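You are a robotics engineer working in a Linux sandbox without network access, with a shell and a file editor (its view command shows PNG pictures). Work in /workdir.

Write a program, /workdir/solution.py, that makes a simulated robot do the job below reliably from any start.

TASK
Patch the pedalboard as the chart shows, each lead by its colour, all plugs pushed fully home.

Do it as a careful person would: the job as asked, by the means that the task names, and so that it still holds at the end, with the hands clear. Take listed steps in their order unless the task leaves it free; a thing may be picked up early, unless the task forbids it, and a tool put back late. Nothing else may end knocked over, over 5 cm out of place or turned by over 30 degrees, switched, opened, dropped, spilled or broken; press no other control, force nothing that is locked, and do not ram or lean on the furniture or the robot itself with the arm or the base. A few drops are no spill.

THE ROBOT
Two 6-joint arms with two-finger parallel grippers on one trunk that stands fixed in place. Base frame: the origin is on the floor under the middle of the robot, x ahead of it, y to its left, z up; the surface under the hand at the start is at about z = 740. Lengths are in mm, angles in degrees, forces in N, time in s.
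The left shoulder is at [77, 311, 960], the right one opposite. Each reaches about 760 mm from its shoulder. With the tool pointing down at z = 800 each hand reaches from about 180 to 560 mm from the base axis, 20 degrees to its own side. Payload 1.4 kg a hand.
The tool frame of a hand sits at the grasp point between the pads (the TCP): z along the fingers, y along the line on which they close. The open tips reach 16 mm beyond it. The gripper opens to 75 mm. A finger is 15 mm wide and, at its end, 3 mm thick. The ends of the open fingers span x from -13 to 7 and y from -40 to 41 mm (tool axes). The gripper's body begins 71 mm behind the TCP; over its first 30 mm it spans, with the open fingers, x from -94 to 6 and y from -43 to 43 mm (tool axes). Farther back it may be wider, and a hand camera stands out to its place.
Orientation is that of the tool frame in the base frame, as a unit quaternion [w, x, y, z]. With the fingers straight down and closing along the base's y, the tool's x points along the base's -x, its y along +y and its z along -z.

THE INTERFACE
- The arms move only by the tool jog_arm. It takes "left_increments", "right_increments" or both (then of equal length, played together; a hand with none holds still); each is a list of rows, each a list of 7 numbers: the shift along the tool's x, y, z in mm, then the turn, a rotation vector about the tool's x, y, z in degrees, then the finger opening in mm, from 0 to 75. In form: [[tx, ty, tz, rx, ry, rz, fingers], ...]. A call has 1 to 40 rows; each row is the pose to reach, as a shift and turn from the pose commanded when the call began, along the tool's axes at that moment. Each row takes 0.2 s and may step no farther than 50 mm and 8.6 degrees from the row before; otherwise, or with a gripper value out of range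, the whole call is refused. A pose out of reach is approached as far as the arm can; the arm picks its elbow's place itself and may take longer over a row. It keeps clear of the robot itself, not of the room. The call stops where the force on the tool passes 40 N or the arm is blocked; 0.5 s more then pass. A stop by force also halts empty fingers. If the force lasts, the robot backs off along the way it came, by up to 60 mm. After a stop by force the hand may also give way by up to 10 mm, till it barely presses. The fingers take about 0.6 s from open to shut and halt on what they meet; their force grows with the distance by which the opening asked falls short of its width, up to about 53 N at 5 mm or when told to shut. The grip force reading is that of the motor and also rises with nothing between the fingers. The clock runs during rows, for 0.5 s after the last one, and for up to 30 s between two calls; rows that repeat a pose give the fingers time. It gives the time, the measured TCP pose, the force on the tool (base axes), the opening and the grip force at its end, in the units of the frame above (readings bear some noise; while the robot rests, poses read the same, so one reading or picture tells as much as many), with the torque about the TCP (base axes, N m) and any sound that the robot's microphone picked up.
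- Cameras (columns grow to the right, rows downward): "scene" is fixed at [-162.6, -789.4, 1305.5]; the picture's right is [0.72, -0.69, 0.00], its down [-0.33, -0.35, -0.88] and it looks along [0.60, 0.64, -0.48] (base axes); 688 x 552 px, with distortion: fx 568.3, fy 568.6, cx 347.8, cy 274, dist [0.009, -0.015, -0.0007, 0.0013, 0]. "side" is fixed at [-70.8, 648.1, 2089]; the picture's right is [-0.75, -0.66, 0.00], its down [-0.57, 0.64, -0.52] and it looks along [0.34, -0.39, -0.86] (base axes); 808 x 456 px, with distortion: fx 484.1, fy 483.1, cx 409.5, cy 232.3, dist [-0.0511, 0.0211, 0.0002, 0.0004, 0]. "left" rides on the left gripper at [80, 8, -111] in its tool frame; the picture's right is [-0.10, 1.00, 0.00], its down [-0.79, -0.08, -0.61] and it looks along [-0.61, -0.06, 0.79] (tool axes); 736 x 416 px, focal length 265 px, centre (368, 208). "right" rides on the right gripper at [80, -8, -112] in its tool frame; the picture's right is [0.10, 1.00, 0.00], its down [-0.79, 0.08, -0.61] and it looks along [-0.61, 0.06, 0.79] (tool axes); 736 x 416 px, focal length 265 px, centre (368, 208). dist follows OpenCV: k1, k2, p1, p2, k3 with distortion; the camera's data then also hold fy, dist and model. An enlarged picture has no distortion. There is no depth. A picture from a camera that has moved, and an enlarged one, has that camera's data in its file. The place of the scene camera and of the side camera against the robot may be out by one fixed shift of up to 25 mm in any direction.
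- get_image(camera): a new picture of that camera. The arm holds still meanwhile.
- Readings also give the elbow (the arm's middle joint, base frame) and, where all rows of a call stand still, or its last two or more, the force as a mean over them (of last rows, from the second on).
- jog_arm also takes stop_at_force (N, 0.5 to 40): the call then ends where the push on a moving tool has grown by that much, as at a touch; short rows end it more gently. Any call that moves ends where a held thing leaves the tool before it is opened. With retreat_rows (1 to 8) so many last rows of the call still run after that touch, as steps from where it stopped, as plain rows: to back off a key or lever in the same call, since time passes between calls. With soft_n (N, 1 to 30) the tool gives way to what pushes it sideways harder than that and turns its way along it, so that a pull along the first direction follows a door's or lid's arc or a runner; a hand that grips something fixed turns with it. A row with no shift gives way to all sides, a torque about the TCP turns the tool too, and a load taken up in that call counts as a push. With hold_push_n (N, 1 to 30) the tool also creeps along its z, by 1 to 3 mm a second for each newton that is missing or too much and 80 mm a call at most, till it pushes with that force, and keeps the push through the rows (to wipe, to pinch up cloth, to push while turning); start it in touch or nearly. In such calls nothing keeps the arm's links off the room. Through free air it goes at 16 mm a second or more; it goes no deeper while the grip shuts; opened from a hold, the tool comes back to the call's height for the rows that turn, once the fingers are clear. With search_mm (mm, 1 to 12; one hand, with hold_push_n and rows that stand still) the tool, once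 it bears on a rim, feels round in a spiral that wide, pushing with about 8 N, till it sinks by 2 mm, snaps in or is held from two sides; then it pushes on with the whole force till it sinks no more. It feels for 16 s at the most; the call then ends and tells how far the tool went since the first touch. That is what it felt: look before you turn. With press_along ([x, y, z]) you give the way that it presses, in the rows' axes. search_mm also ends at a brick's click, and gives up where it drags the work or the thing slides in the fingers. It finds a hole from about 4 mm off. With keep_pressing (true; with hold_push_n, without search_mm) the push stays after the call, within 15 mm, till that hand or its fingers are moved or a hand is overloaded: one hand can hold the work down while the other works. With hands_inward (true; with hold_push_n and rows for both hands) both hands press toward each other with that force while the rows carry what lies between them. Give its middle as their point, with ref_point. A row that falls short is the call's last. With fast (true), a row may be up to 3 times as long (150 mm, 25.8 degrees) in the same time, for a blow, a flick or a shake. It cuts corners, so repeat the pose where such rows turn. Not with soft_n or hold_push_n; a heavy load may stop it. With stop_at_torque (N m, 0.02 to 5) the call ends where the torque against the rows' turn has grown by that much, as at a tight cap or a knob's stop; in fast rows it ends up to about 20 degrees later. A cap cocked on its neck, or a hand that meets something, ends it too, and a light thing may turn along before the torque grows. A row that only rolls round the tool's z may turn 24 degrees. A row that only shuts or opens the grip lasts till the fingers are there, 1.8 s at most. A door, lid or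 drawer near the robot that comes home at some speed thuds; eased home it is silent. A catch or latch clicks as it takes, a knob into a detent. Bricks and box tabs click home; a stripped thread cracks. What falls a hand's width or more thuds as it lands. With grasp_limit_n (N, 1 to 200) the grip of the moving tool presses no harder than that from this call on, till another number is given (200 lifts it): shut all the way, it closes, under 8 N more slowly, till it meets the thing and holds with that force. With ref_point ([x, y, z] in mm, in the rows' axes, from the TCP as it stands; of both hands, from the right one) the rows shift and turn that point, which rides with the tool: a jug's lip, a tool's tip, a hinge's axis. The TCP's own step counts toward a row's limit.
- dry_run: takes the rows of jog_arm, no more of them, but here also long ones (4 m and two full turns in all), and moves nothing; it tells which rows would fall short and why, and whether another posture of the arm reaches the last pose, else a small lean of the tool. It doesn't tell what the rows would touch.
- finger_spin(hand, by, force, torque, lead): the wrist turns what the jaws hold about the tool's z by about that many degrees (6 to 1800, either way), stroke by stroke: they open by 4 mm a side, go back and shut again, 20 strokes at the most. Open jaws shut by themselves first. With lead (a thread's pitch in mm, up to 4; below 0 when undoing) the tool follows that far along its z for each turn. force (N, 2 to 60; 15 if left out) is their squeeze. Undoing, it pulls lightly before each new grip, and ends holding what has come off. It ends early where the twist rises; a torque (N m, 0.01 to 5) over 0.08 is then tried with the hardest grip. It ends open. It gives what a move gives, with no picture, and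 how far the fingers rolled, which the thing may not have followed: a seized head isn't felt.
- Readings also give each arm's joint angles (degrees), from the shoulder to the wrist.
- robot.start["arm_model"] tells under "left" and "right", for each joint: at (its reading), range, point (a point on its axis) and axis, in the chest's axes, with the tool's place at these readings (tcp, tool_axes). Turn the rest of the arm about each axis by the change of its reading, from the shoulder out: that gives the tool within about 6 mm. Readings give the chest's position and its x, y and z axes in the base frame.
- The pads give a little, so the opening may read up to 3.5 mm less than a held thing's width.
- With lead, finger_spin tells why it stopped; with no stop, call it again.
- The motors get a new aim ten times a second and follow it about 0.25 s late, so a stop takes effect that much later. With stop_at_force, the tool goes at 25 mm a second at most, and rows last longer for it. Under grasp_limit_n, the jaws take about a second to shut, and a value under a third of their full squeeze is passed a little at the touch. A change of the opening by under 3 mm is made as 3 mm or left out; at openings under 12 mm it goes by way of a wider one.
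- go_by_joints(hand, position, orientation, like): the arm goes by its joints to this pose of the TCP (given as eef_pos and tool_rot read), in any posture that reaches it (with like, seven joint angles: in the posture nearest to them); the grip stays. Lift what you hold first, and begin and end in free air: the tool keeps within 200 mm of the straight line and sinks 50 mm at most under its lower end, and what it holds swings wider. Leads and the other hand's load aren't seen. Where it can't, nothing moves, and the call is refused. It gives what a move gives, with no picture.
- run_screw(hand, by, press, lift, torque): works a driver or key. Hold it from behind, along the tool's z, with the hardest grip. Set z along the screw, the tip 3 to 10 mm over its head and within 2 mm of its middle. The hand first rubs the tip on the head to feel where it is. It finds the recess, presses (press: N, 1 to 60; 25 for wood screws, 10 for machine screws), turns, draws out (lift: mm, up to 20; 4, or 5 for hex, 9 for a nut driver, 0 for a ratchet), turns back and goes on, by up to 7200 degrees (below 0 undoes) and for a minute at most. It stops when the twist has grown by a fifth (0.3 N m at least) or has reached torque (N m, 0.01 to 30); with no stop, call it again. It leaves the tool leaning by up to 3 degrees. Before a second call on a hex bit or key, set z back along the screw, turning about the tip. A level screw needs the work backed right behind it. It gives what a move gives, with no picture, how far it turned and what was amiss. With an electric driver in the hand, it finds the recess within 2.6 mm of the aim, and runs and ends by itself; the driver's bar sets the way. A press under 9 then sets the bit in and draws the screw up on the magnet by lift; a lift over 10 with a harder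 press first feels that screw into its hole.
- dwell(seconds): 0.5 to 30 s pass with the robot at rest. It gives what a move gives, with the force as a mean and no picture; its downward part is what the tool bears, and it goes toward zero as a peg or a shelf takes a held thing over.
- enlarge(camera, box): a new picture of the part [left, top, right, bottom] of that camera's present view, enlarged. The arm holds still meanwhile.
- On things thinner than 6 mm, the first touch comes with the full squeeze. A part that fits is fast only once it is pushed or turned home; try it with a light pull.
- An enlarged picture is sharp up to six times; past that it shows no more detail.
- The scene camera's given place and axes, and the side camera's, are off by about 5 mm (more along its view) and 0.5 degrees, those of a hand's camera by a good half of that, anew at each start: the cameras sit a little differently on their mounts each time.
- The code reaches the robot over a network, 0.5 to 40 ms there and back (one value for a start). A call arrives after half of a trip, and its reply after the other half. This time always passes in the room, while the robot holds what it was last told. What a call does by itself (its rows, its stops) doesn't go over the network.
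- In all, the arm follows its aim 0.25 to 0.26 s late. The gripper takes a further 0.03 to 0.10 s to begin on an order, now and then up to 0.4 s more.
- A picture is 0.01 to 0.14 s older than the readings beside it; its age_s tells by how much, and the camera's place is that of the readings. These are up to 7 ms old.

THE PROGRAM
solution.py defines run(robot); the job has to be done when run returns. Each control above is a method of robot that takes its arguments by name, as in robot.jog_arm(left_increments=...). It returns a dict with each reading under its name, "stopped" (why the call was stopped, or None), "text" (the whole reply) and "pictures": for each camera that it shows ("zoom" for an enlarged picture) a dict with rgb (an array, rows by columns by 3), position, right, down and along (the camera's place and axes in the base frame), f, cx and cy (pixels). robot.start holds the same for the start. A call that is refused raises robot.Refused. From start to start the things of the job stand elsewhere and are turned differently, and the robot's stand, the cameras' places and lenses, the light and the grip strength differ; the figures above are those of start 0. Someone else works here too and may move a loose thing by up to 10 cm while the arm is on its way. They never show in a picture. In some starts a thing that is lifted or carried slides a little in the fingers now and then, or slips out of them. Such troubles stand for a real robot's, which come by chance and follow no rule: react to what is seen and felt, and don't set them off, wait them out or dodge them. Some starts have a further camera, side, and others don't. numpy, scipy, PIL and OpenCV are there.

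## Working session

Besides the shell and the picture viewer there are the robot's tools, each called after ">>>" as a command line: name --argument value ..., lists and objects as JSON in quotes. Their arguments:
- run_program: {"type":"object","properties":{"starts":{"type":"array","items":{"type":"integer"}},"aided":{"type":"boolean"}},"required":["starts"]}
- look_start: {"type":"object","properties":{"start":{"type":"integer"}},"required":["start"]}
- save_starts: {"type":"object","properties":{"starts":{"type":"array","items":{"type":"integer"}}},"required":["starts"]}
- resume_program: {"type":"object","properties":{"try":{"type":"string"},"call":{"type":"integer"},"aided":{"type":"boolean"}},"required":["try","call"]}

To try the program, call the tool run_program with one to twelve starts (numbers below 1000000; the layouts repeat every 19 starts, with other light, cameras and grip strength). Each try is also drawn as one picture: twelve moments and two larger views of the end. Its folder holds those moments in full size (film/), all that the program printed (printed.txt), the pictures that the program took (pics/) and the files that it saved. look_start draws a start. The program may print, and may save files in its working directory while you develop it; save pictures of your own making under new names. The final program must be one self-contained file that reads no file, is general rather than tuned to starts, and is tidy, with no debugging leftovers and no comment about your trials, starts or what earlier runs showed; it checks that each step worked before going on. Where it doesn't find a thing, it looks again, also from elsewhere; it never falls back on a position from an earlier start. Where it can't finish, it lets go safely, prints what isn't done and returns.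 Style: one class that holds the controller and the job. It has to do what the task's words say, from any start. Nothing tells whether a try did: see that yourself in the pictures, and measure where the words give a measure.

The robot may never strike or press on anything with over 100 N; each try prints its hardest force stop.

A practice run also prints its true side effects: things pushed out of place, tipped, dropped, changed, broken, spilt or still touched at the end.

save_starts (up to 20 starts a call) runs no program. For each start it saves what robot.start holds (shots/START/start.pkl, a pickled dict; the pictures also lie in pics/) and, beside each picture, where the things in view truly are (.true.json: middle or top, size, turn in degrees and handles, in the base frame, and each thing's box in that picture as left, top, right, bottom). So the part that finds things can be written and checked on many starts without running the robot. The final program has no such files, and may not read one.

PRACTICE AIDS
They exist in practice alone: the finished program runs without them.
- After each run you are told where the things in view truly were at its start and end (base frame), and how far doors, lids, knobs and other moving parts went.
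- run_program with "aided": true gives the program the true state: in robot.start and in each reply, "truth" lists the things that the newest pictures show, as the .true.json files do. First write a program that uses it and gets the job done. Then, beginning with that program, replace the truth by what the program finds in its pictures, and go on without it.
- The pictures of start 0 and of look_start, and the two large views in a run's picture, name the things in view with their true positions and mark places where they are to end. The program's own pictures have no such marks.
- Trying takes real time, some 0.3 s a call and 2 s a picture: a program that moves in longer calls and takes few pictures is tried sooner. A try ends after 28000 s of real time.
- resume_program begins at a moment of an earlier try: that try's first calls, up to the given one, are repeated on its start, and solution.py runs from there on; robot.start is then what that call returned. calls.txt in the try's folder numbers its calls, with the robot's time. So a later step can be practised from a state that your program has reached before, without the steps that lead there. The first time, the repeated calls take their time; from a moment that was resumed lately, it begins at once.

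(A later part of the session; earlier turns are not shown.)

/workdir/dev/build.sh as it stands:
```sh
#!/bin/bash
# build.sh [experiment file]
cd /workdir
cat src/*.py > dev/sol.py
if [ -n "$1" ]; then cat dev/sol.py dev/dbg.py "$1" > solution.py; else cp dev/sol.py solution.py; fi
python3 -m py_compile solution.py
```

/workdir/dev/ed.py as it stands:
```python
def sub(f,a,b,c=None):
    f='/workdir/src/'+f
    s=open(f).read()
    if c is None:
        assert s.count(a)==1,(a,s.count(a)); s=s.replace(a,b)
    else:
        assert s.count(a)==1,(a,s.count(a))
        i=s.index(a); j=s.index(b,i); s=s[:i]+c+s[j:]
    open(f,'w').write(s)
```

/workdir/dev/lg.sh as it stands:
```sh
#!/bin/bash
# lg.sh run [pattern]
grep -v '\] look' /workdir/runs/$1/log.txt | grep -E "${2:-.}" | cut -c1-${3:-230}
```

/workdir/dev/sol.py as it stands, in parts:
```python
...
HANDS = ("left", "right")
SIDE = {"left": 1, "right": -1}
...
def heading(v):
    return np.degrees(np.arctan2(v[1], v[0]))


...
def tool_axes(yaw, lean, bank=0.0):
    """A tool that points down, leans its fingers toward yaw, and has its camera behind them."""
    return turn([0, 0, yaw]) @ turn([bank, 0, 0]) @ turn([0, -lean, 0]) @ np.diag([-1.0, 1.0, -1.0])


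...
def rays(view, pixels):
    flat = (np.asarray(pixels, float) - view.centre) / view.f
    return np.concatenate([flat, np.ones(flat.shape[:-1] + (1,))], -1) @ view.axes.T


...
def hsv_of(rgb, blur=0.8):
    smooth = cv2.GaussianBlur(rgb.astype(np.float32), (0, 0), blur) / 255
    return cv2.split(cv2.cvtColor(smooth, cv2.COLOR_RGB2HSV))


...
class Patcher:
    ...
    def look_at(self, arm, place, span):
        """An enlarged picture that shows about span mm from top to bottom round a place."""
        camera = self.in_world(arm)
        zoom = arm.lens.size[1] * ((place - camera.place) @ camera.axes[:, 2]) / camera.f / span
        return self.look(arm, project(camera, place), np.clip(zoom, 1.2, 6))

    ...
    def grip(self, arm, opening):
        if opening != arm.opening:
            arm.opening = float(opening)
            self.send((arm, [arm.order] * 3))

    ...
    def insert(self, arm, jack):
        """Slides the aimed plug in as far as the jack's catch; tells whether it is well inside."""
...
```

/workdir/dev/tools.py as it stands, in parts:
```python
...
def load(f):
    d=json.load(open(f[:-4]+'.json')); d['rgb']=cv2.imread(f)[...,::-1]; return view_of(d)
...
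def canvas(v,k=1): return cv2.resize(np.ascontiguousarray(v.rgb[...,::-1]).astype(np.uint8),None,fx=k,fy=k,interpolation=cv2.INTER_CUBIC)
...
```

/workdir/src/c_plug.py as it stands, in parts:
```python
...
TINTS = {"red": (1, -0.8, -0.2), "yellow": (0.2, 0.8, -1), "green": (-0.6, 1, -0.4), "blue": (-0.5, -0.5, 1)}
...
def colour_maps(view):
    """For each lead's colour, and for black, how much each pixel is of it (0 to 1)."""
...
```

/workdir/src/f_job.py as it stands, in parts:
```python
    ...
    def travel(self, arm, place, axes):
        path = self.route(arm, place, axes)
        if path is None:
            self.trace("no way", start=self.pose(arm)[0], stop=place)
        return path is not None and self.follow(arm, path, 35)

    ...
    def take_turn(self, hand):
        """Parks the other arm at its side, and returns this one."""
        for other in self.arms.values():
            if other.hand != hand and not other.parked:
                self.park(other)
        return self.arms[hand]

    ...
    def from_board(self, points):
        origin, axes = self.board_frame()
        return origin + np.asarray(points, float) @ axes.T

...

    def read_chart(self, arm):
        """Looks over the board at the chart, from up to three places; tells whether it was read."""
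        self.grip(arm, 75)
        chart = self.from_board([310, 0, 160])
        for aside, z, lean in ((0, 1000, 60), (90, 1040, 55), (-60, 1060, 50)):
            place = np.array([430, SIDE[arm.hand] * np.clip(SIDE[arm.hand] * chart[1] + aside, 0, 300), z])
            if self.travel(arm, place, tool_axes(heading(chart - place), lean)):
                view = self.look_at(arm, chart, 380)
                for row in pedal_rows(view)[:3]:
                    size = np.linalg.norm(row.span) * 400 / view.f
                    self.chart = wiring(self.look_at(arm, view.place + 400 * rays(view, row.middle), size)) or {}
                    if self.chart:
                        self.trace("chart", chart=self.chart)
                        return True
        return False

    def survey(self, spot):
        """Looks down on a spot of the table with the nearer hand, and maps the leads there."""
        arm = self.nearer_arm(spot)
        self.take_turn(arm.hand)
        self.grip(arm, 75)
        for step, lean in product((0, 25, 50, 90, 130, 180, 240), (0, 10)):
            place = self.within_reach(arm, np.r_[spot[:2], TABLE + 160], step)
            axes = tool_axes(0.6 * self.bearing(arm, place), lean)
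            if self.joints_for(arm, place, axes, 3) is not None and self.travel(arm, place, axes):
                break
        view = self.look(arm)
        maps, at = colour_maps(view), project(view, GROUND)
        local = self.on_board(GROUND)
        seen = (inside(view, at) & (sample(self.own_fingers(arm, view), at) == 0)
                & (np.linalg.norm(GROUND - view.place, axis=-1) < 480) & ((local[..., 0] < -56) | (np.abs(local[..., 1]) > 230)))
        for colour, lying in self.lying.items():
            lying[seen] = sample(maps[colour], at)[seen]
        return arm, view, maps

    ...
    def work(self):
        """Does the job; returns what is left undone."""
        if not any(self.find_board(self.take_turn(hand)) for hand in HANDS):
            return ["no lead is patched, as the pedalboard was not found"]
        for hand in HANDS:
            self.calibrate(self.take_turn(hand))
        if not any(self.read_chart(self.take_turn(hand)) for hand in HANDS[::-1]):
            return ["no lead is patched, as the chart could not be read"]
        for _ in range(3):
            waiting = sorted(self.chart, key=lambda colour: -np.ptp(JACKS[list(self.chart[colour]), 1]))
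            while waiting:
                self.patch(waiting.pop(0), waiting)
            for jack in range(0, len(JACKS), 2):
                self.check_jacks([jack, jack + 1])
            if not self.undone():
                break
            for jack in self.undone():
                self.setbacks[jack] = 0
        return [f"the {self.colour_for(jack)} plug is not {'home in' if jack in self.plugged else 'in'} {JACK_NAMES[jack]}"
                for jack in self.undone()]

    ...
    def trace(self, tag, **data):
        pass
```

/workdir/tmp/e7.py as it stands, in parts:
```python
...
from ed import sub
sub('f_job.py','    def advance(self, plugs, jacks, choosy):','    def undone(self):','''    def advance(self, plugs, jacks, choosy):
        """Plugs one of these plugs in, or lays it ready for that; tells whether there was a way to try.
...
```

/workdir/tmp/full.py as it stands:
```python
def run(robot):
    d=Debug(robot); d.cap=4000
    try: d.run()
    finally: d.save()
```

View /workdir/tmp/v.jpg

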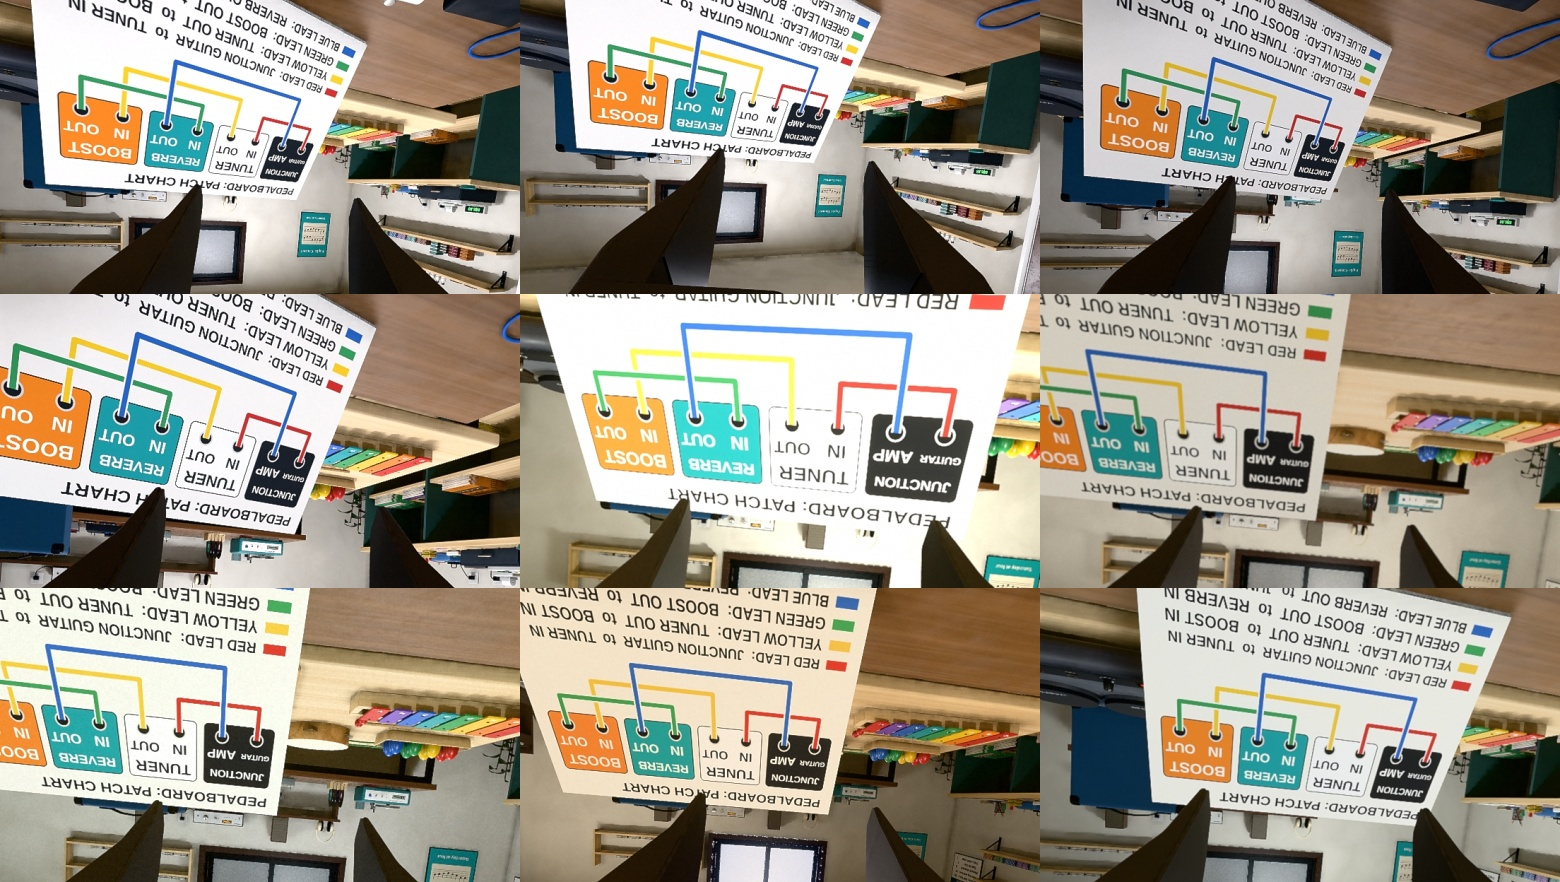

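```bash
cd /workdir; cp src/c_read.py keep/c_read_old.py; cat > src/c_read.py <<'E'


# ---------------------------------------------------------------- the chart

def patches(mask):
    """The convex outlines, areas and middles of the largest connected parts of a mask, the largest first."""
    mask = cv2.morphologyEx(mask.astype(np.uint8), cv2.MORPH_CLOSE, np.ones((3, 3), np.uint8))
    outlines = cv2.findContours(mask, cv2.RETR_CCOMP, cv2.CHAIN_APPROX_NONE)[0]
    parts = [Record(outline=cv2.convexHull(outline), area=-cv2.contourArea(outline, True), middle=outline[:, 0].mean(0))
             for outline in outlines]
    return sorted((part for part in parts if part.area > 3), key=lambda part: -part.area)[:12]


def pedal_rows(view):
    """What may be the chart's row of pedals: a mask of each pedal, and the pixels from the first one to the last."""
    hue, sat, val = hsv_of(view.rgb)
    icons = (val < 0.38, (hue > 160) & (hue < 195) & (sat > 0.35), (hue > 12) & (hue < 42) & (sat > 0.42) & (val > 0.38))
    solid = [[icon for icon in patches(mask) if icon.area > 0.7 * cv2.contourArea(icon.outline)] for mask in icons]

    def filled(*parts):
        return cv2.fillConvexPoly(np.zeros(hue.shape, np.uint8), cv2.convexHull(np.vstack([part.outline for part in parts])), 1)

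    for first, third, last in product(*solid):
        span, sizes = last.middle - first.middle, np.sqrt([first.area, third.area, last.area])
        length, share = np.linalg.norm(span), 2 * sizes[0] / (2 * sizes[0] + sizes[2])
        if (np.linalg.norm(first.middle + share * span - third.middle) < 0.07 * length and 0.2 < sizes.mean() / length < 0.4
                and abs(np.log(sizes[1] / np.interp(share, (0, 1), sizes[::2]))) < 0.25):
            second = cv2.erode(filled(first, third) - filled(first) - filled(third), np.ones((3, 3), np.uint8))
            if second.any() and np.median(sat[second > 0]) < 0.3 and np.median(val[second > 0]) > 0.45:
                yield Record(masks=(filled(first), second, filled(third), filled(last)), middle=first.middle + span / 2, span=span)


def wiring(view):
    """The two jacks of each colour, told by the two lines that end in each of the chart's pedals; or None."""
    maps = colour_maps(view)
    for row in pedal_rows(view):
        colours = []
        for mask in row.masks:
            ends = [(end.area, end.middle @ row.span, colour) for colour in TINTS for end in patches(maps[colour] * mask > 0.5)]
            ends = [end[1:] for end in ends if end[0] > 0.3 * sorted(ends)[-2:][0][0]]
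            colours += [colour for _, colour in sorted(ends)] if len(ends) == 2 else []
        if all(colours.count(colour) == 2 for colour in TINTS):
            return {colour: tuple(jack for jack, other in enumerate(colours) if other == colour) for colour in TINTS}
    return None
E
head -c 200 keep/c_read_old.py | head -3; tail -c 50 src/c_plug.py; dev/build.sh tmp/full.py; cat > tmp/ch3.py <<'E'
import sys; sys.path.insert(0,'dev')
from tools import *
fs=[f for f in pickle.load(open('tmp/chartpics.pkl','rb')) if int(os.path.basename(f)[:3])>48]
good={'red':(0,2),'yellow':(3,6),'green':(4,7),'blue':(1,5)}
V=[load(f) for f in fs]; print(len(V))
for gain,gam,satk in ((1,1,1),(.7,1,1),(1.2,1,1),(1,.75,1),(1,1.3,1),(1,1,.8)):
    b=0; bad=[]
    for f,v0 in zip(fs,V):
        v=Record(**vars(v0)); x=v.rgb/255; m=x.mean(2,keepdims=True); x=m+(x-m)*satk
        v.rgb=(np.clip(np.clip(x,0,1)**gam*gain,0,1)*255).astype(np.float32)
        w=wiring(v); b+=w==good
        if w not in(None,good): print('WRONG',f,w)
        if w is None: bad.append(f[5:26].replace('/pics','').replace('start','')+':%d'%len(list(pedal_rows(v))))
    print(gain,gam,satk,b,bad[:14])
E
python3 tmp/ch3.py
```

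```text
# ---------------------------------------------------------------- the chart
oject(view, np.array(rim))).astype(np.int32)), 1)
136
1 1 1 128 ['034_1/054_z:1', '034_13/079_:1', '034_5/059_z:1', '035_13/079_:1', '041_39/054_:1', '042_48/055_:0', '042_54/057_:1', '042_54/058_:1']
0.7 1 1 123 ['033_16/054_:1', '034_1/054_z:1', '034_10/083_:1', '034_13/079_:1', '034_16/054_:0', '034_5/059_z:1', '035_10/062_:1', '035_13/079_:1', '035_30/056_:0', '041_39/054_:1', '041_44/058_:0', '042_49/056_:0', '042_50/059_:0']
1.2 1 1 126 ['033_3/054_z:1', '033_3/055_z:0', '033_3/060_z:1', '034_1/054_z:1', '034_2/054_z:1', '034_5/059_z:1', '041_39/054_:1', '042_48/054_:0', '042_48/055_:0', '042_54/057_:1']
1 0.75 1 128 ['034_1/054_z:1', '034_5/059_z:1', '035_10/062_:0', '035_13/071_:0', '041_39/054_:1', '041_45/060_:0', '042_48/054_:0', '042_48/055_:0']
1 1.3 1 128 ['033_12/057_:1', '034_1/054_z:1', '034_5/059_z:1', '035_13/079_:1', '041_39/054_:1', '041_44/058_:1', '042_54/057_:1', '042_54/058_:1']
1 1 0.8 131 ['034_1/054_z:1', '034_5/059_z:1', '035_10/062_:1', '041_39/054_:1', '042_48/055_:0']
```

```bash
cd /workdir; cat > tmp/ch2.py <<'E'
import sys; sys.path.insert(0,'dev')
from tools import *
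ims=[]
for f in ['034_start13/pics/079','034_start5/pics/059','042_start48/pics/055','042_start54/pics/058']:
    v=load('runs/%s_zoom.png'%f)
    im=canvas(v,1); maps=colour_maps(v); print(f)
    for n,row in enumerate(pedal_rows(v)):
        for mask in row.masks:
            print([(end.area,colour) for colour in TINTS for end in patches(maps[colour] * mask > 0.5)])
            cv2.drawContours(im,cv2.findContours(mask,cv2.RETR_LIST,cv2.CHAIN_APPROX_NONE)[0],-1,(255,0,255),1)
    ims.append(im)
cv2.imwrite('tmp/v.jpg',np.vstack([np.hstack(ims[:2]),np.hstack(ims[2:])]))
E
python3 tmp/ch2.py
```

```text
034_start13/pics/079
[(84.5, 'red'), (78.5, 'blue')]
[(87.0, 'red'), (7.5, 'yellow')]
[(76.0, 'green'), (91.5, 'blue')]
[(83.0, 'green')]
034_start5/pics/059
[]
[(259.5, 'red'), (95.0, 'red'), (71.5, 'red'), (60.0, 'yellow'), (33.0, 'yellow'), (5.0, 'green'), (84.5, 'blue')]
[(49.0, 'green'), (64.5, 'blue')]
[(46.0, 'yellow'), (62.0, 'green')]
042_start48/pics/055
042_start54/pics/058
[(43.5, 'red'), (41.5, 'blue')]
[(35.5, 'red'), (43.5, 'yellow')]
[(55.0, 'green'), (19.0, 'green'), (45.5, 'blue')]
[(58.5, 'yellow'), (41.0, 'green')]
```

View /workdir/tmp/v.jpg

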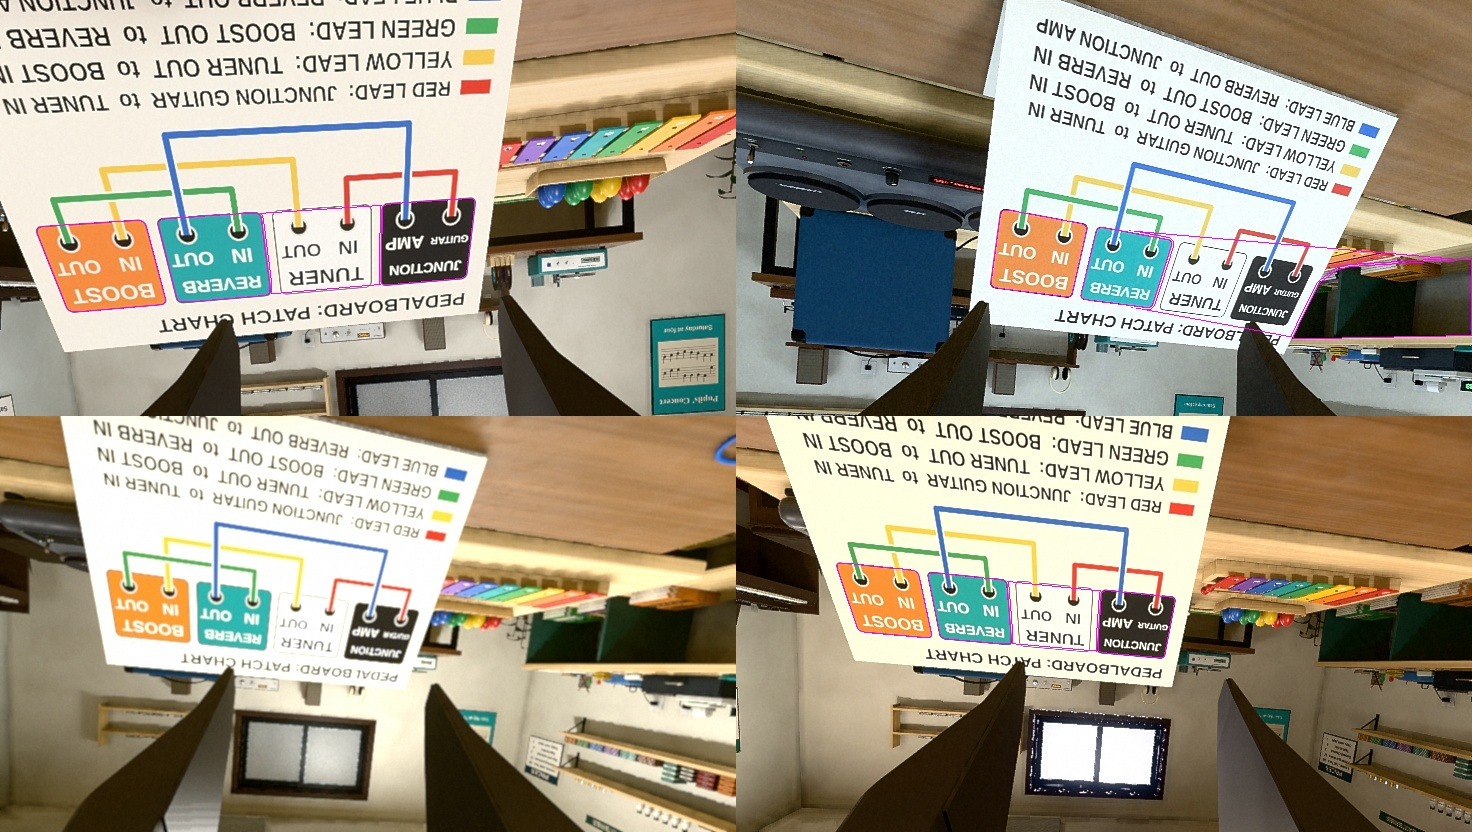

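```bash
cd /workdir; python3 - <<'E'
import sys; sys.path.insert(0,'dev')
from ed import sub
sub('c_read.py','icons = (val < 0.38,','icons = (val < 0.42,')
sub('c_read.py','icon.area > 0.7 * cv2','icon.area > 0.55 * cv2')
sub('c_read.py','patches(maps[colour] * mask > 0.5)]','patches(maps[colour] * mask > 0.25)]')
sub('c_read.py','''            ends = [end[1:] for end in ends if end[0] > 0.3 * sorted(ends)[-2:][0][0]]
            colours += [colour for _, colour in sorted(ends)] if len(ends) == 2 else []
''','''            ends = sorted(ends, reverse=True) + [(0,)]
            if len(ends) > 2 and ends[2][0] < 0.6 * ends[1][0]:
                colours += [colour for _, _, colour in sorted(ends[:2], key=lambda end: end[1])]
''')
sub('f_job.py','    def read_chart(self, arm):','    def survey(self, spot):','''    def chart_readings(self, arm):
        """Looks over the board at the chart from one place after another, and yields the wiring wherever it is made out."""
        self.grip(arm, 75)
        chart = self.from_board([310, 0, 160])
        for aside, z, lean in ((0, 1000, 60), (90, 1040, 55), (-60, 1060, 50)):
            place = np.array([430, SIDE[arm.hand] * np.clip(SIDE[arm.hand] * chart[1] + aside, 0, 300), z])
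            if self.travel(arm, place, tool_axes(heading(chart - place), lean)):
                view = self.look_at(arm, chart, 380)
                closer = (self.look_at(arm, view.place + 400 * rays(view, row.middle), np.linalg.norm(row.span) * 400 / view.f)
                          for row in islice(pedal_rows(view), 3))
                yield from islice(filter(None, map(wiring, chain(closer, [view]))), 1)

    def read_chart(self):
        """Reads the chart until two readings agree; a single one will do if no other is to be had. Tells whether it was read."""
        readings = []
        for reading in chain.from_iterable(self.chart_readings(self.take_turn(hand)) for hand in HANDS[::-1]):
            self.trace("chart", chart=reading)
            if reading in readings:
                readings = [reading]
                break
            readings.append(reading)
        self.chart = readings[0] if len(readings) == 1 else {}
        return bool(self.chart)

''')
sub('f_job.py','if not any(self.read_chart(self.take_turn(hand)) for hand in HANDS[::-1]):','if not self.read_chart():')
E
dev/build.sh tmp/full.py; python3 tmp/ch3.py; cat tmp/full.py; cat dev/dbg.py | head -120
```

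```text
136
1 1 1 131 ['034_1/054_z:1', '034_5/059_z:1', '041_39/054_:1', '042_54/057_:1', '042_54/058_:1']
0.7 1 1 113 ['033_0/054_z:0', '033_16/054_:1', '033_16/055_:0', '034_1/054_z:0', '034_1/055_z:0', '034_11/054_:0', '034_16/054_:0', '034_16/055_:0', '034_5/059_z:1', '035_30/056_:0', '035_30/057_:0', '041_39/054_:1', '041_43/057_:0', '041_44/057_:0']
1.2 1 1 127 ['033_2/058_z:1', '033_3/055_z:0', '033_3/060_z:1', '034_1/054_z:1', '034_13/057_:1', '034_2/054_z:1', '034_5/059_z:1', '041_39/054_:1', '042_54/057_:1']
1 0.75 1 131 ['034_1/054_z:1', '034_5/059_z:1', '035_13/071_:0', '041_39/054_:1', '042_54/057_:1']
1 1.3 1 121 ['033_12/057_:1', '033_12/058_:1', '033_2/058_z:1', '034_1/054_z:1', '034_16/054_:1', '034_2/054_z:1', '034_5/059_z:1', '034_9/054_z:1', '034_9/055_z:1', '041_39/054_:1', '042_48/054_:1', '042_54/057_:1', '042_54/058_:1', '042_56/054_:1']
1 1 0.8 132 ['034_1/054_z:1', '034_5/059_z:1', '041_39/054_:1', '042_54/057_:1']
def run(robot):
    d=Debug(robot); d.cap=4000
    try: d.run()
    finally: d.save()
import pickle, time, glob, os
class Debug(Patcher):
    def __init__(s,robot):
        s.tr=[]; s.moves=[]; s.out=open('log.txt','w'); s.truth=robot.start.get('truth'); s.calls=0
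        super().__init__(s.proxy(robot))
    def say(s,*a):
        with np.printoptions(precision=2,suppress=True,linewidth=220): print(f'[{s.calls}]',*a,file=s.out,flush=True)
    def trace(s,tag,**d):
        d2={k:(Record(**{a:b for a,b in vars(v).items() if a!='rgb'}) if isinstance(v,Record) else v) for k,v in d.items()}
        s.tr.append(dict(tag=tag,call=s.calls,t=s.reading['t'],truth=s.truth,state=s.state.copy(),arms={h:dict(q=a.q.copy(),order=a.order.copy(),play=a.play.copy(),friction=a.friction.copy(),eye=a.eye.copy(),gaze=a.gaze.copy(),w=s.width(a),pose=s.pose(a)) for h,a in s.arms.items()},**d2))
        with np.printoptions(precision=2,suppress=True,linewidth=220):
            s.say(tag,' '.join(f'{k}={round(float(v),2) if isinstance(v,(float,np.floating)) else v}' for k,v in d.items() if not isinstance(v,Record) and not k.startswith('_')))
        if tag in ('inspect','aim'): s.say('   TRUE',s.true_gap(d.get('jack',getattr(s,'jack',0))))
    def plug_in(s,arm,jack): s.jack=jack; s.snap('plug_in',hand=arm.hand,jack=jack); return super().plug_in(arm,jack)
    def true_gap(s,jack):
        T=s.truth or []
        b=[t for t in T if t['name']=='pedalboard']
        if not b: return None
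        b=b[0]; R=turn([0,0,b['yaw']+90]); out=[]
        for t in T:
            if 'patch plug' in t['name']:
                l=(np.array(t['centre'])-[b['centre'][0],b['centre'][1],740])@R-JACKS[jack]
                if np.linalg.norm(l)<70 and abs(l[1])<15: out.append((l.round(1),t.get('tilt'),t.get('yaw')))
        return b['centre'],b['yaw'],out
    def look(s,arm,*a,**k):
        v=super().look(arm,*a,**k); s.trace('look',hand=arm.hand,view=v); return v
    def send(s,*tracks):
        ok=super().send(*tracks)
        for arm,orders in tracks:
            s.moves.append(dict(hand=arm.hand,call=s.calls,order=np.array(orders[-1]),q=arm.q.copy(),F=s.force(arm),M=np.array(s.reading[arm.hand+'_torque']),ok=ok,t=s.reading['t'],pose=s.pose(arm),w=s.width(arm),text=s.reading['text']))
        odd=[l for l in s.reading['text'].split('\n') if not l.startswith(('left_','right_','chest','t:','left joints','right joints','stops so','stopped in'))]
        if odd: s.say('NOTE',odd)
        return ok
    def push_home(s,jack): s.jack=jack; s.snap('push_home',jack=jack); return super().push_home(jack)
    def locate(s,colour,count): s.snap('locate',colour=colour); return super().locate(colour,count)
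    def snap(s,tag='',**extra):
        d={k:v for k,v in vars(s).items() if k not in ('robot','out','tr','moves')}
        def strip(o):
            if isinstance(o,Record):
                if hasattr(o,'view'): o.view=None
                for v in vars(o).values(): strip(v)
        for a in s.arms.values(): strip(a)
        d['reading']={k:v for k,v in d['reading'].items() if k!='pictures'}
        d['extra']=extra
        pickle.dump(d,open(f'snap_{s.calls}.pkl','wb')); s.say('SNAP',tag,{k:v for k,v in extra.items() if not isinstance(v,Record)})
    @classmethod
    def resume(cls,robot,run,call):
        s=cls.__new__(cls); vars(s).update(pickle.load(open(f'/workdir/runs/{run}/snap_{call}.pkl','rb')))
        s.tr=[]; s.moves=[]; s.out=open('log.txt','w'); s.robot=s.proxy(robot); return s
    def proxy(s,robot):
        class Proxy:
            start=robot.start; Refused=robot.Refused
            def __getattr__(p,name):
                def f(**k):
                    s.calls+=1
                    if s.calls>getattr(s,'cap',1e9): raise RuntimeError('call cap')
                    r=getattr(robot,name)(**k)
                    if r.get('truth') is not None: s.truth=r['truth']
                    return r
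                return f
        return Proxy()
    def save(s): pickle.dump(s.moves,open('moves.pkl','wb')); s.save2()
    def save2(s): pickle.dump(s.tr,open('trace.pkl','wb'))
    def drive_home(s,arm,jack): s.jack=jack; s.snap('drive_home',hand=arm.hand,jack=jack); return super().drive_home(arm,jack)
    def force(s,arm): return np.array(s.reading[arm.hand+'_contact_force'])
```

```bash
cd /workdir; python3 - <<'E'
import sys; sys.path.insert(0,'dev')
from ed import sub
sub('c_read.py','    icons = (val < 0.42,','    val = val / np.percentile(val, 90)\n    icons = (val < 0.42,')
sub('c_read.py','    for row in pedal_rows(view):','    for row, least in product(pedal_rows(view), (0.5, 0.2, 0.8)):')
sub('c_read.py','patches(maps[colour] * mask > 0.25)]','patches(maps[colour] * mask > least)]')
E
dev/build.sh tmp/full.py; python3 tmp/ch3.py; cat src/c_read.py | tail -22
```

```text
136
1 1 1 133 ['034_1/054_z:1', '034_5/059_z:1', '041_39/054_:1']
0.7 1 1 133 ['034_1/054_z:1', '034_5/059_z:1', '041_39/054_:1']
1.2 1 1 132 ['033_3/055_z:0', '034_1/054_z:1', '034_5/059_z:1', '041_39/054_:1']
1 0.75 1 132 ['034_1/054_z:1', '034_5/059_z:1', '035_13/071_:0', '041_39/054_:1']
1 1.3 1 131 ['033_12/057_:1', '034_1/054_z:1', '034_5/059_z:1', '041_39/054_:1', '042_54/057_:1']
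1 1 0.8 133 ['034_1/054_z:1', '034_5/059_z:1', '041_39/054_:1']
        span, sizes = last.middle - first.middle, np.sqrt([first.area, third.area, last.area])
        length, share = np.linalg.norm(span), 2 * sizes[0] / (2 * sizes[0] + sizes[2])
        if (np.linalg.norm(first.middle + share * span - third.middle) < 0.07 * length and 0.2 < sizes.mean() / length < 0.4
                and abs(np.log(sizes[1] / np.interp(share, (0, 1), sizes[::2]))) < 0.25):
            second = cv2.erode(filled(first, third) - filled(first) - filled(third), np.ones((3, 3), np.uint8))
            if second.any() and np.median(sat[second > 0]) < 0.3 and np.median(val[second > 0]) > 0.45:
                yield Record(masks=(filled(first), second, filled(third), filled(last)), middle=first.middle + span / 2, span=span)


def wiring(view):
    """The two jacks of each colour, told by the two lines that end in each of the chart's pedals; or None."""
    maps = colour_maps(view)
    for row, least in product(pedal_rows(view), (0.5, 0.2, 0.8)):
        colours = []
        for mask in row.masks:
            ends = [(end.area, end.middle @ row.span, colour) for colour in TINTS for end in patches(maps[colour] * mask > least)]
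            ends = sorted(ends, reverse=True) + [(0,)]
            if len(ends) > 2 and ends[2][0] < 0.6 * ends[1][0]:
                colours += [colour for _, _, colour in sorted(ends[:2], key=lambda end: end[1])]
        if all(colours.count(colour) == 2 for colour in TINTS):
            return {colour: tuple(jack for jack, other in enumerate(colours) if other == colour) for colour in TINTS}
    return None
```

```bash
cd /workdir; cat tmp/sum.py; python3 tmp/sum.py '042_start5[0-2]'
```

```text
import sys,re,glob
for r in sorted(glob.glob(f'/workdir/runs/{sys.argv[1]}')):
    out=[]
    for l in open(r+'/log.txt'):
        n=re.match(r'\[(\d+)\] (.*)',l)
        if not n: continue
        c,t=n.groups()
        def g(k): 
            m=re.search(k+r'=(\S+)',t); return m.group(1) if m else ''
        if t.startswith('SNAP locate'): out.append(f"\n   {c}:L-{t.split(chr(39))[3][0]}")
        elif t.startswith('plan'): out.append(f"plan({g('hand')[0]},{g('lean')},j{g('jack')})")
        elif t.startswith('picked'): out.append(f"pick{'+' if g('sense')=='1' else '-'}w{float(g('w')):.0f}{'P' if g('pinned')=='True' else ''}")
        elif t.startswith('lay '): out.append('lay')
        elif t.startswith('stage'): out.append('stage')
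        elif t.startswith('tug '): out.append('TUG')
        elif t.startswith('tugging'): out.append('w'+g('w'))
        elif t.startswith('SNAP push_home'): out.append(f'{c}:PH'+t[-2])
        elif t.startswith('SNAP drive_home'): out.append('D'+t.split("'")[3][0])
        elif t.startswith('aim'): out.append('a') if out[-1][-1]!='a' else out.append(out.pop()+'a')
        elif t.startswith('enter'): out.append('e') if out[-1][-1]!='e' else out.append(out.pop()+'e')
        elif t.startswith('shove'):
            if re.match(r'[\d.]+$',out[-1]): out.pop()
            out.append(g('n')+('!' if 'snap' in t else ''))
        elif t.startswith('inspect'): out.append(f"j{g('jack')}={float(g('gap')):.0f}"+('?' if float(g('share'))<.35 else ''))
        elif t.startswith('stop'): out.append(f'{c}:STOP')
        elif t.startswith('held back'): out.append(f'{c}:HELD')
        elif t.startswith('no way'): out.append('noway')
        elif t.startswith('refused'): out.append(f'{c}:REFUSED')
        elif t.startswith('examine found=None'): out.append('x')
        elif t.startswith('guess'): out.append('guess')
        elif t.startswith('located'): out.append(f"n{t.count('array')}")
        elif t.startswith('NOTE') and 'snap' not in t: out.append(f'{c}:'+t[5:40])
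    print('==',r.split('/')[-1],' '.join(out))
== 042_start50 guess 
   53:L-b n2 pick-w13 lay 
   173:L-b n2 pick-w13 lay 
   300:L-b n2 pick-w13 lay 
   422:L-b n2 plan(r,24,j1) pick+w13 aaa eee Dr j1=13 519:PH1 j1=13 Dl 27! j1=1 
   584:L-b n1 pick-w13 stage 
   646:L-b n1 pick-w13 stage 
   709:L-b n1 plan(r,24,j5) pick+w13 aa eee Dr j5=12 818:PH5 j5=13 Dr 27 861:STOP 29 865:STOP 31 869:STOP 32 873:STOP 33 877:STOP 34 j5=8 889:PH5 j5=8 Dr 27 938:STOP 29 942:STOP 31 946:STOP 32 950:STOP 33 954:STOP 34 j5=4 966:PH5 j5=4 Dr 27 1007:STOP 29 1011:STOP 31 1015:STOP 32 1019:STOP 33 1023:STOP 34 j5=3 
   1035:L-y n2 pick-w13 lay 
   1144:L-y n2 plan(r,24,j3) pick+w13 aaa eee Dr 23 1272:STOP 27! j3=-0 
   1289:L-y n1 plan(r,24,j6) pick+w13 aa eee Dr j6=13 1394:PH6 j6=14 Dr 27 1432:STOP 29 1436:STOP 31 1440:STOP 32 1444:STOP 33 1448:STOP 34 j6=12 1463:PH6 j6=12 Dr 27 1510:STOP 29 1514:STOP 31 1518:STOP 32 1522:STOP 33 1526:STOP 34 j6=8 1541:PH6 j6=8 Dr 27 1588:STOP 29 1592:STOP 31 1596:STOP 32 1600:STOP 33 1604:STOP 34 j6=5 
   1619:L-g n2 pick-w13 lay 
   1734:L-g n2 plan(r,24,j4) pick+w13 aaa eee Dr 23! j4=-0 
   1863:L-g n1 plan(r,24,j7) pick+w13 aa eee Dr 1981:HELD j7=13 1988:PH7 j7=14 Dr 27 2031:STOP 29 2035:STOP 31 2039:STOP 32 2043:STOP 33 2047:STOP 34 j7=11 2062:PH7 j7=12 Dr 27 2105:STOP 29 2109:STOP 31 2113:STOP 32 2117:STOP 33 2121:STOP 34 j7=8 2136:PH7 j7=8 Dr 27 2177:STOP 29 2181:STOP 31 2185:STOP 32 2189:STOP 33 2193:STOP 34 j7=6 
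   2205:L-r n2 pick-w13 lay 
   2332:L-r n2 plan(l,24,j2) pick+w13 aa eee Dl 25! j2=-0 
   2469:L-r n1 plan(l,24,j0) pick+w13 aa eee Dl 25! j0=-1 j0=-1 j1=-0 j2=-1 j3=-1 j4=-1 j5=1 j6=4 j7=5 2621:PH5 j5=3 Dr 21! j5=1 2670:PH6 j6=5 Dr 21! j6=1 2716:PH7 j7=6 Dr 27 2759:STOP 29 2763:STOP 31 2767:STOP 32 2771:STOP 33 2775:STOP 34 j7=3 2790:PH7 j7=3 Dr 21! j7=1 j0=-0 j1=-0 j2=-0 j3=-0 j4=-1 j5=-0 j6=-0 j7=0
== 042_start51 guess 
   72:L-b n2 pick-w13 lay 
   183:L-b n2 plan(l,24,j5) pick+w13 250:HELD aaaa e aa eee aaaa eee Dl j5=12 434:PH5 j5=13 Dr 21 478:STOP 27! j5=1 
   497:L-b n1 plan(l,24,j1) pick+w13 aa eee aa eee Dl 25! j1=-0 
   644:L-y n2 pick-w13 lay 
   763:L-y n2 pick-w13 lay 
   882:L-y n2 plan(r,24,j3) pick+w13 aaa eee Dr 21! j3=-1 
   1017:L-y n1 plan(r,24,j6) pick+w13 aa eee Dr 23! j6=0 
   1149:L-g n2 pick-w13 lay 
   1264:L-g n2 pick-w13 lay 
   1384:L-g n2 pick-w13 lay 
   1498:L-g n2 pick+w13 lay 
   1628:L-g n2 plan(r,24,j4) pick+w13 aa eee Dr 27 1765:STOP 29 1769:STOP 31 1773:STOP 32! j4=-0 
   1788:L-g n1 plan(r,24,j7) pick+w13 aa eee Dr 1895:STOP j7=12 1902:PH7 j7=13 Dr 27 1946:STOP 29 1950:STOP 31 1954:STOP 32 1958:STOP 33 1962:STOP 34 j7=5 1977:PH7 j7=5 Dr 27 2023:STOP 29 2027:STOP 31 2031:STOP 32 2035:STOP 33 2039:STOP 34 j7=2 2054:PH7 j7=2 Dr 21! j7=1 
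   2101:L-r n2 pick-w13 lay 
   2204:L-r n2 plan(l,24,j2) x pick+w13 aa eee Dl 23! j2=-0 
   2332:L-r n1 plan(l,24,j0) pick+w13 aa eee Dl 27! j0=-0 j0=-1 j1=-0 j2=-1 j3=-0 j4=-0 j5=-1 j6=-0 j7=-0
== 042_start52 guess 
   53:L-b n2 pick-w13 lay 
   161:L-b n2 plan(l,24,j5) pick+w13 aaaa eee Dl j5=12 308:PH5 j5=13 Dr 31! j5=1 
   364:L-b n1 plan(l,24,j1) pick+w13 aa eee Dl 25! j1=-1 
   491:L-y n2 pick-w13 lay 
   606:L-y n2 pick-w13 lay 
   724:L-y n2 x pick-w13 lay 
   836:L-y n2 plan(r,24,j3) pick+w13 aaa eee Dr 21! j3=-1 
   977:L-y n1 plan(l,24,j6) pick+w13 aaaa eee Dl j6=12 1107:PH6 j6=14 Dr 29 1157:STOP 31 1161:STOP 32 1165:STOP 33 1169:STOP 34 j6=4 1184:PH6 j6=3 Dr 21! j6=1 
   1242:L-g n2 pick-w13 lay 
   1357:L-g n2 plan(r,24,j4) pick+w13 aaa eee Dr 29! j4=-0 
   1508:L-g n1 plan(l,37,j7) x pick+w13P aa eee Dl j7=13 1629:PH7 j7=13 Dr 29 1678:STOP 31 1682:STOP 32 1686:STOP 33 1690:STOP 34 j7=3 1705:PH7 j7=2 Dr 21! j7=1 
   1755:L-r n2 pick-w13 lay 
   1864:L-r n2 plan(l,24,j2) pick+w13 aa eee Dl 25! j2=-0 
   2001:L-r n1 plan(l,24,j0) pick+w13 aaa eee aaa eee Dl 25 2149:STOP 27 2153:STOP 29! j0=-1 j0=-1 j1=-1 j2=-0 j3=-0 j4=-1 j5=-0 j6=-0 j7=-0
```

```bash
cd /workdir; dev/lg.sh 042_start50 '^\[(139[4-9]|14[0-9][0-9]|15[0-9][0-9]|161[0-9]|26[2-9][0-9]|27[01][0-9])\] (shove|holding|stop|inspect|   TRUE|SNAP)' 250 | cut -c1-220
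```

```text
[1394] inspect jack=6 gap=12.56 share=0.57 place=[-30.36   0.68   0.01] way=[ 1.   -0.02  0.02]
[1394]    TRUE ([503.0, -107.0, 789.0], -78.0, [(array([-18.1,   1.2,   0. ]), 90, 101.0)])
[1394] SNAP push_home {'jack': 6}
[1399] inspect jack=6 gap=13.54 share=0.74 place=[-31.34   0.66   0.5 ] way=[ 1.   -0.02  0.01]
[1399]    TRUE ([503.0, -107.0, 789.0], -78.0, [(array([-18.1,   1.2,   0. ]), 90, 101.0)])
[1409] SNAP drive_home {'hand': 'right', 'jack': 6}
[1415] holding hand=left spot=[  8.  -30.   75.1] yaw=-44.52 slope=-52.0 force=[ -7.46  -1.45 -19.  ]
[1424] shove n=21 heard= off=[18.68  0.87  2.25] jack=6 helper=[  2.98 -24.39  91.71]
[1426] shove n=23 heard= off=[19.27  1.09  1.98] jack=6 helper=[  3.05 -24.38  91.76]
[1428] shove n=25 heard= off=[19.93  1.27  2.08] jack=6 helper=[  3.43 -24.37  91.75]
[1430] shove n=27 heard= off=[20.37  1.42  1.95] jack=6 helper=[  4.05 -23.89  91.31]
[1432] stop text=stopped in row 10 (right hand): the arm was blocked; the commanded pose is now the measured one
[1434] shove n=29 heard= off=[18.91  0.46  0.91] jack=6 helper=[  4.02 -24.78  92.62]
[1436] stop text=stopped in row 12 (right hand): the arm was blocked; the commanded pose is now the measured one
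[1438] shove n=31 heard= off=[19.11  0.38  1.11] jack=6 helper=[  4.18 -24.68  92.36]
[1440] stop text=stopped in row 11 (right hand): the arm was blocked; the commanded pose is now the measured one
[1442] shove n=32 heard= off=[19.18  0.36  1.19] jack=6 helper=[  4.31 -24.73  92.43]
[1444] stop text=stopped in row 11 (right hand): the arm was blocked; the commanded pose is now the measured one
[1446] shove n=33 heard= off=[19.63  0.69  1.6 ] jack=6 helper=[  4.53 -24.58  92.32]
[1448] stop text=stopped in row 11 (right hand): the arm was blocked; the commanded pose is now the measured one
[1450] shove n=34 heard= off=[19.56  0.22  1.68] jack=6 helper=[  4.42 -24.7   92.56]
[1463] inspect jack=6 gap=11.59 share=0.83 place=[-29.39   0.31   0.38] way=[ 1.   -0.01  0.02]
[1463]    TRUE ([504.0, -107.0, 789.0], -78.0, [(array([-16.1,   0.8,   0. ]), 91, 101.0)])
[1463] SNAP push_home {'jack': 6}
[1471] inspect jack=6 gap=11.73 share=0.86 place=[-29.53   0.29   0.38] way=[ 1.   -0.01  0.02]
[1471]    TRUE ([504.0, -107.0, 789.0], -78.0, [(array([-16.1,   0.8,   0. ]), 91, 101.0)])
[1487] SNAP drive_home {'hand': 'right', 'jack': 6}
[1493] holding hand=left spot=[  8.  -30.   75.1] yaw=-44.45 slope=-52.0 force=[ -7.46  -1.46 -19.  ]
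[1502] shove n=21 heard= off=[19.46  0.7   1.43] jack=6 helper=[  3.96 -23.41  90.33]
[1504] shove n=23 heard= off=[20.13  0.74  1.59] jack=6 helper=[  3.92 -23.63  90.8 ]
[1506] shove n=25 heard= off=[22.21  0.75  1.59] jack=6 helper=[  3.18 -24.43  90.78]
[1508] shove n=27 heard= off=[22.96  0.4   2.04] jack=6 helper=[  3.86 -24.01  91.06]
[1510] stop text=stopped in row 10 (right hand): the arm was blocked; the commanded pose is now the measured one
[1512] shove n=29 heard= off=[21.83  0.08  0.69] jack=6 helper=[  4.41 -24.92  92.65]
[1514] stop text=stopped in row 12 (right hand): the arm was blocked; the commanded pose is now the measured one
[1516] shove n=31 heard= off=[21.8  -0.67  0.86] jack=6 helper=[  4.65 -24.65  92.67]
[1518] stop text=stopped in row 11 (right hand): the arm was blocked; the commanded pose is now the measured one
[1520] shove n=32 heard= off=[22.45 -0.28  1.5 ] jack=6 helper=[  4.92 -24.54  92.82]
[1522] stop text=stopped in row 11 (right hand): the arm was blocked; the commanded pose is now the measured one
[1524] shove n=33 heard= off=[22.32  0.03  1.52] jack=6 helper=[  5.19 -24.43  92.65]
[1526] stop text=stopped in row 11 (right hand): the arm was blocked; the commanded pose is now the measured one
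[1528] shove n=34 heard= off=[22.77 -0.13  1.85] jack=6 helper=[  4.76 -24.8   92.47]
[1541] inspect jack=6 gap=7.92 share=0.81 place=[-25.72   0.21   0.52] way=[ 1.   -0.    0.02]
[1541]    TRUE ([505.0, -107.0, 789.0], -78.0, [(array([-12.,   1.,   0.]), 91, 102.0)])
[1541] SNAP push_home {'jack': 6}
[1549] inspect jack=6 gap=7.95 share=0.76 place=[-25.75   0.18   0.43] way=[ 1.   -0.01  0.02]
[1549]    TRUE ([505.0, -107.0, 789.0], -78.0, [(array([-12.,   1.,   0.]), 91, 102.0)])
[1565] SNAP drive_home {'hand': 'right', 'jack': 6}
[1571] holding hand=left spot=[  8.  -30.   75.1] yaw=-44.34 slope=-52.0 force=[ -7.45  -1.49 -19.  ]
[1580] shove n=21 heard= off=[24.63 -0.08  1.77] jack=6 helper=[  4.35 -23.37  90.93]
[1582] shove n=23 heard= off=[25.41  0.07  1.84] jack=6 helper=[  5.24 -23.43  90.65]
[1584] shove n=25 heard= off=[25.78  0.01  2.18] jack=6 helper=[  5.57 -23.33  90.93]
[1586] shove n=27 heard= off=[26.36 -0.5   2.07] jack=6 helper=[  6.38 -22.91  90.87]
[1588] stop text=stopped in row 11 (right hand): the arm was blocked; the commanded pose is now the measured one
[1590] shove n=29 heard= off=[25.26 -1.02  1.16] jack=6 helper=[  5.5  -24.26  93.  ]
[1592] stop text=stopped in row 12 (right hand): the arm was blocked; the commanded pose is now the measured one
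[1594] shove n=31 heard= off=[25.82 -0.8   1.58] jack=6 helper=[  5.61 -24.3   93.05]
[1596] stop text=stopped in row 11 (right hand): the arm was blocked; the commanded pose is now the measured one
[1598] shove n=32 heard= off=[25.22 -0.91  1.16] jack=6 helper=[  5.8  -24.1   92.81]
[1619] inspect jack=6 gap=5.41 share=0.83 place=[-23.21   0.16   0.54] way=[ 1.   -0.    0.02]
[1619]    TRUE ([506.0, -106.0, 789.0], -78.0, [(array([-8.3, -0.8,  0. ]), 91, 102.0)])
[1619] SNAP locate {'colour': 'green'}
[2620] inspect jack=6 gap=3.68 share=0.63 place=[-21.48   0.36   0.12] way=[ 1.   -0.01  0.02]
[2620]    TRUE ([512.0, -106.0, 789.0], -77.0, [(array([-9.3,  1. ,  0. ]), 90, 102.0)])
[2621] inspect jack=7 gap=5.3 share=0.71 place=[-23.1    0.34   0.06] way=[ 1.   -0.01  0.02]
[2621]    TRUE ([512.0, -106.0, 789.0], -77.0, [(array([-11.5,   0.5,   0. ]), 91, 102.0)])
[2621] SNAP push_home {'jack': 5}
[2627] inspect jack=5 gap=2.59 share=0.79 place=[-20.39   0.27   0.42] way=[ 1.   -0.01  0.02]
[2627]    TRUE ([512.0, -106.0, 789.0], -77.0, [(array([-6.8,  1. ,  0. ]), 91, -77.0)])
[2641] SNAP drive_home {'hand': 'right', 'jack': 5}
[2648] holding hand=left spot=[ 8.  70.  75.1] yaw=-38.03 slope=-60.0 force=[ -9.39  -1.98 -24.  ]
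[2657] shove n=21 heard=heard: snap off=[29.66 -0.73  1.17] jack=5 helper=[ 0.41 73.53 91.31]
[2670] inspect jack=5 gap=0.87 share=0.83 place=[-18.67   0.14   0.28] way=[ 1.   -0.    0.02]
[2670]    TRUE ([512.0, -106.0, 789.0], -77.0, [(array([-4.8,  0.5,  0. ]), 91, -77.0)])
[2670] SNAP push_home {'jack': 6}
[2678] inspect jack=6 gap=4.77 share=0.79 place=[-22.57   0.38   0.48] way=[ 1.   -0.01  0.02]
[2678]    TRUE ([512.0, -106.0, 789.0], -77.0, [(array([-9.3,  1. ,  0. ]), 90, 102.0)])
[2688] SNAP drive_home {'hand': 'right', 'jack': 6}
[2694] holding hand=left spot=[ 8.  70.  75.1] yaw=-38.01 slope=-60.0 force=[ -9.39  -1.98 -24.  ]
[2703] shove n=21 heard=heard: snap off=[29.8   0.44  1.76] jack=6 helper=[ 2.58 72.6  91.62]
[2716] inspect jack=6 gap=0.91 share=0.79 place=[-18.71   0.1    0.39] way=[ 1.   -0.    0.02]
[2716]    TRUE ([512.0, -106.0, 789.0], -77.0, [(array([-5.2,  1.1,  0. ]), 91, 103.0)])
[2716] SNAP push_home {'jack': 7}
```

```bash
cd /workdir; cat tmp/r1.py; python3 - <<'E'
import pickle,numpy as np,sys
sys.path.insert(0,'dev')
from tools import *
m=pickle.load(open('runs/042_start50/moves.pkl','rb'))
for x in m:
    if 1420<=x['call']<=1440 and x['hand']=='right': print(x['call'],x['ok'],x['order']-x['q'],x['q'],x['F'])
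E
grep -n -m3 '^14[23][0-9]' runs/042_start50/calls.txt | cut -c1-200
```

```text
def run(robot):
    d=Debug.resume(robot,'035_start28',1755); d.cap=2700
    try:
        d.patch('blue',[]); d.patch('red',[]); 
        for arm in d.arms.values(): d.park(arm)
    except RuntimeError: pass
    finally: d.save()
1422 True [-0.08 -0.63 -2.57 -8.7  -0.95 -0.08] [  6.14  17.93 140.05 -21.03  85.79  -5.2 ] [-10.5  -1.1   0.6]
1424 True [ 0.1  -0.97 -2.55 -8.61 -0.56  0.01] [  6.23  18.08 139.95 -21.33  85.79  -5.2 ] [-8.1 -1.3 -0.5]
1426 True [ 0.14 -0.97 -2.59 -8.71 -0.57 -0.08] [  6.27  18.24 139.9  -21.5   85.81  -5.1 ] [-8.8 -2.1  1.1]
1428 True [ 0.12 -0.91 -2.63 -8.67 -0.61  0.  ] [  6.34  18.33 139.88 -21.71  85.88  -5.1 ] [-10.6  -3.    0.6]
1430 True [ 0.11 -0.91 -2.59 -8.79 -0.64  0.01] [  6.42  18.42 139.83 -21.79  85.99  -5.1 ] [-11.6  -2.8   1.1]
1434 False [ 0.34 -0.81 -2.84 -9.06 -0.51  0.11] [  6.26  18.41 140.02 -21.59  85.97  -5.19] [-1.4 -0.3  1.7]
1438 False [ 0.15 -0.83 -2.81 -8.56 -0.68 -0.08] [  6.3   18.41 140.17 -21.91  86.1   -5.1 ] [ 0.4 -1.2  2. ]
1420:1420 1240.7 s jog_arm
1421:1421 1240.8 s dry_run
1422:1422 1244.1 s jog_arm
```

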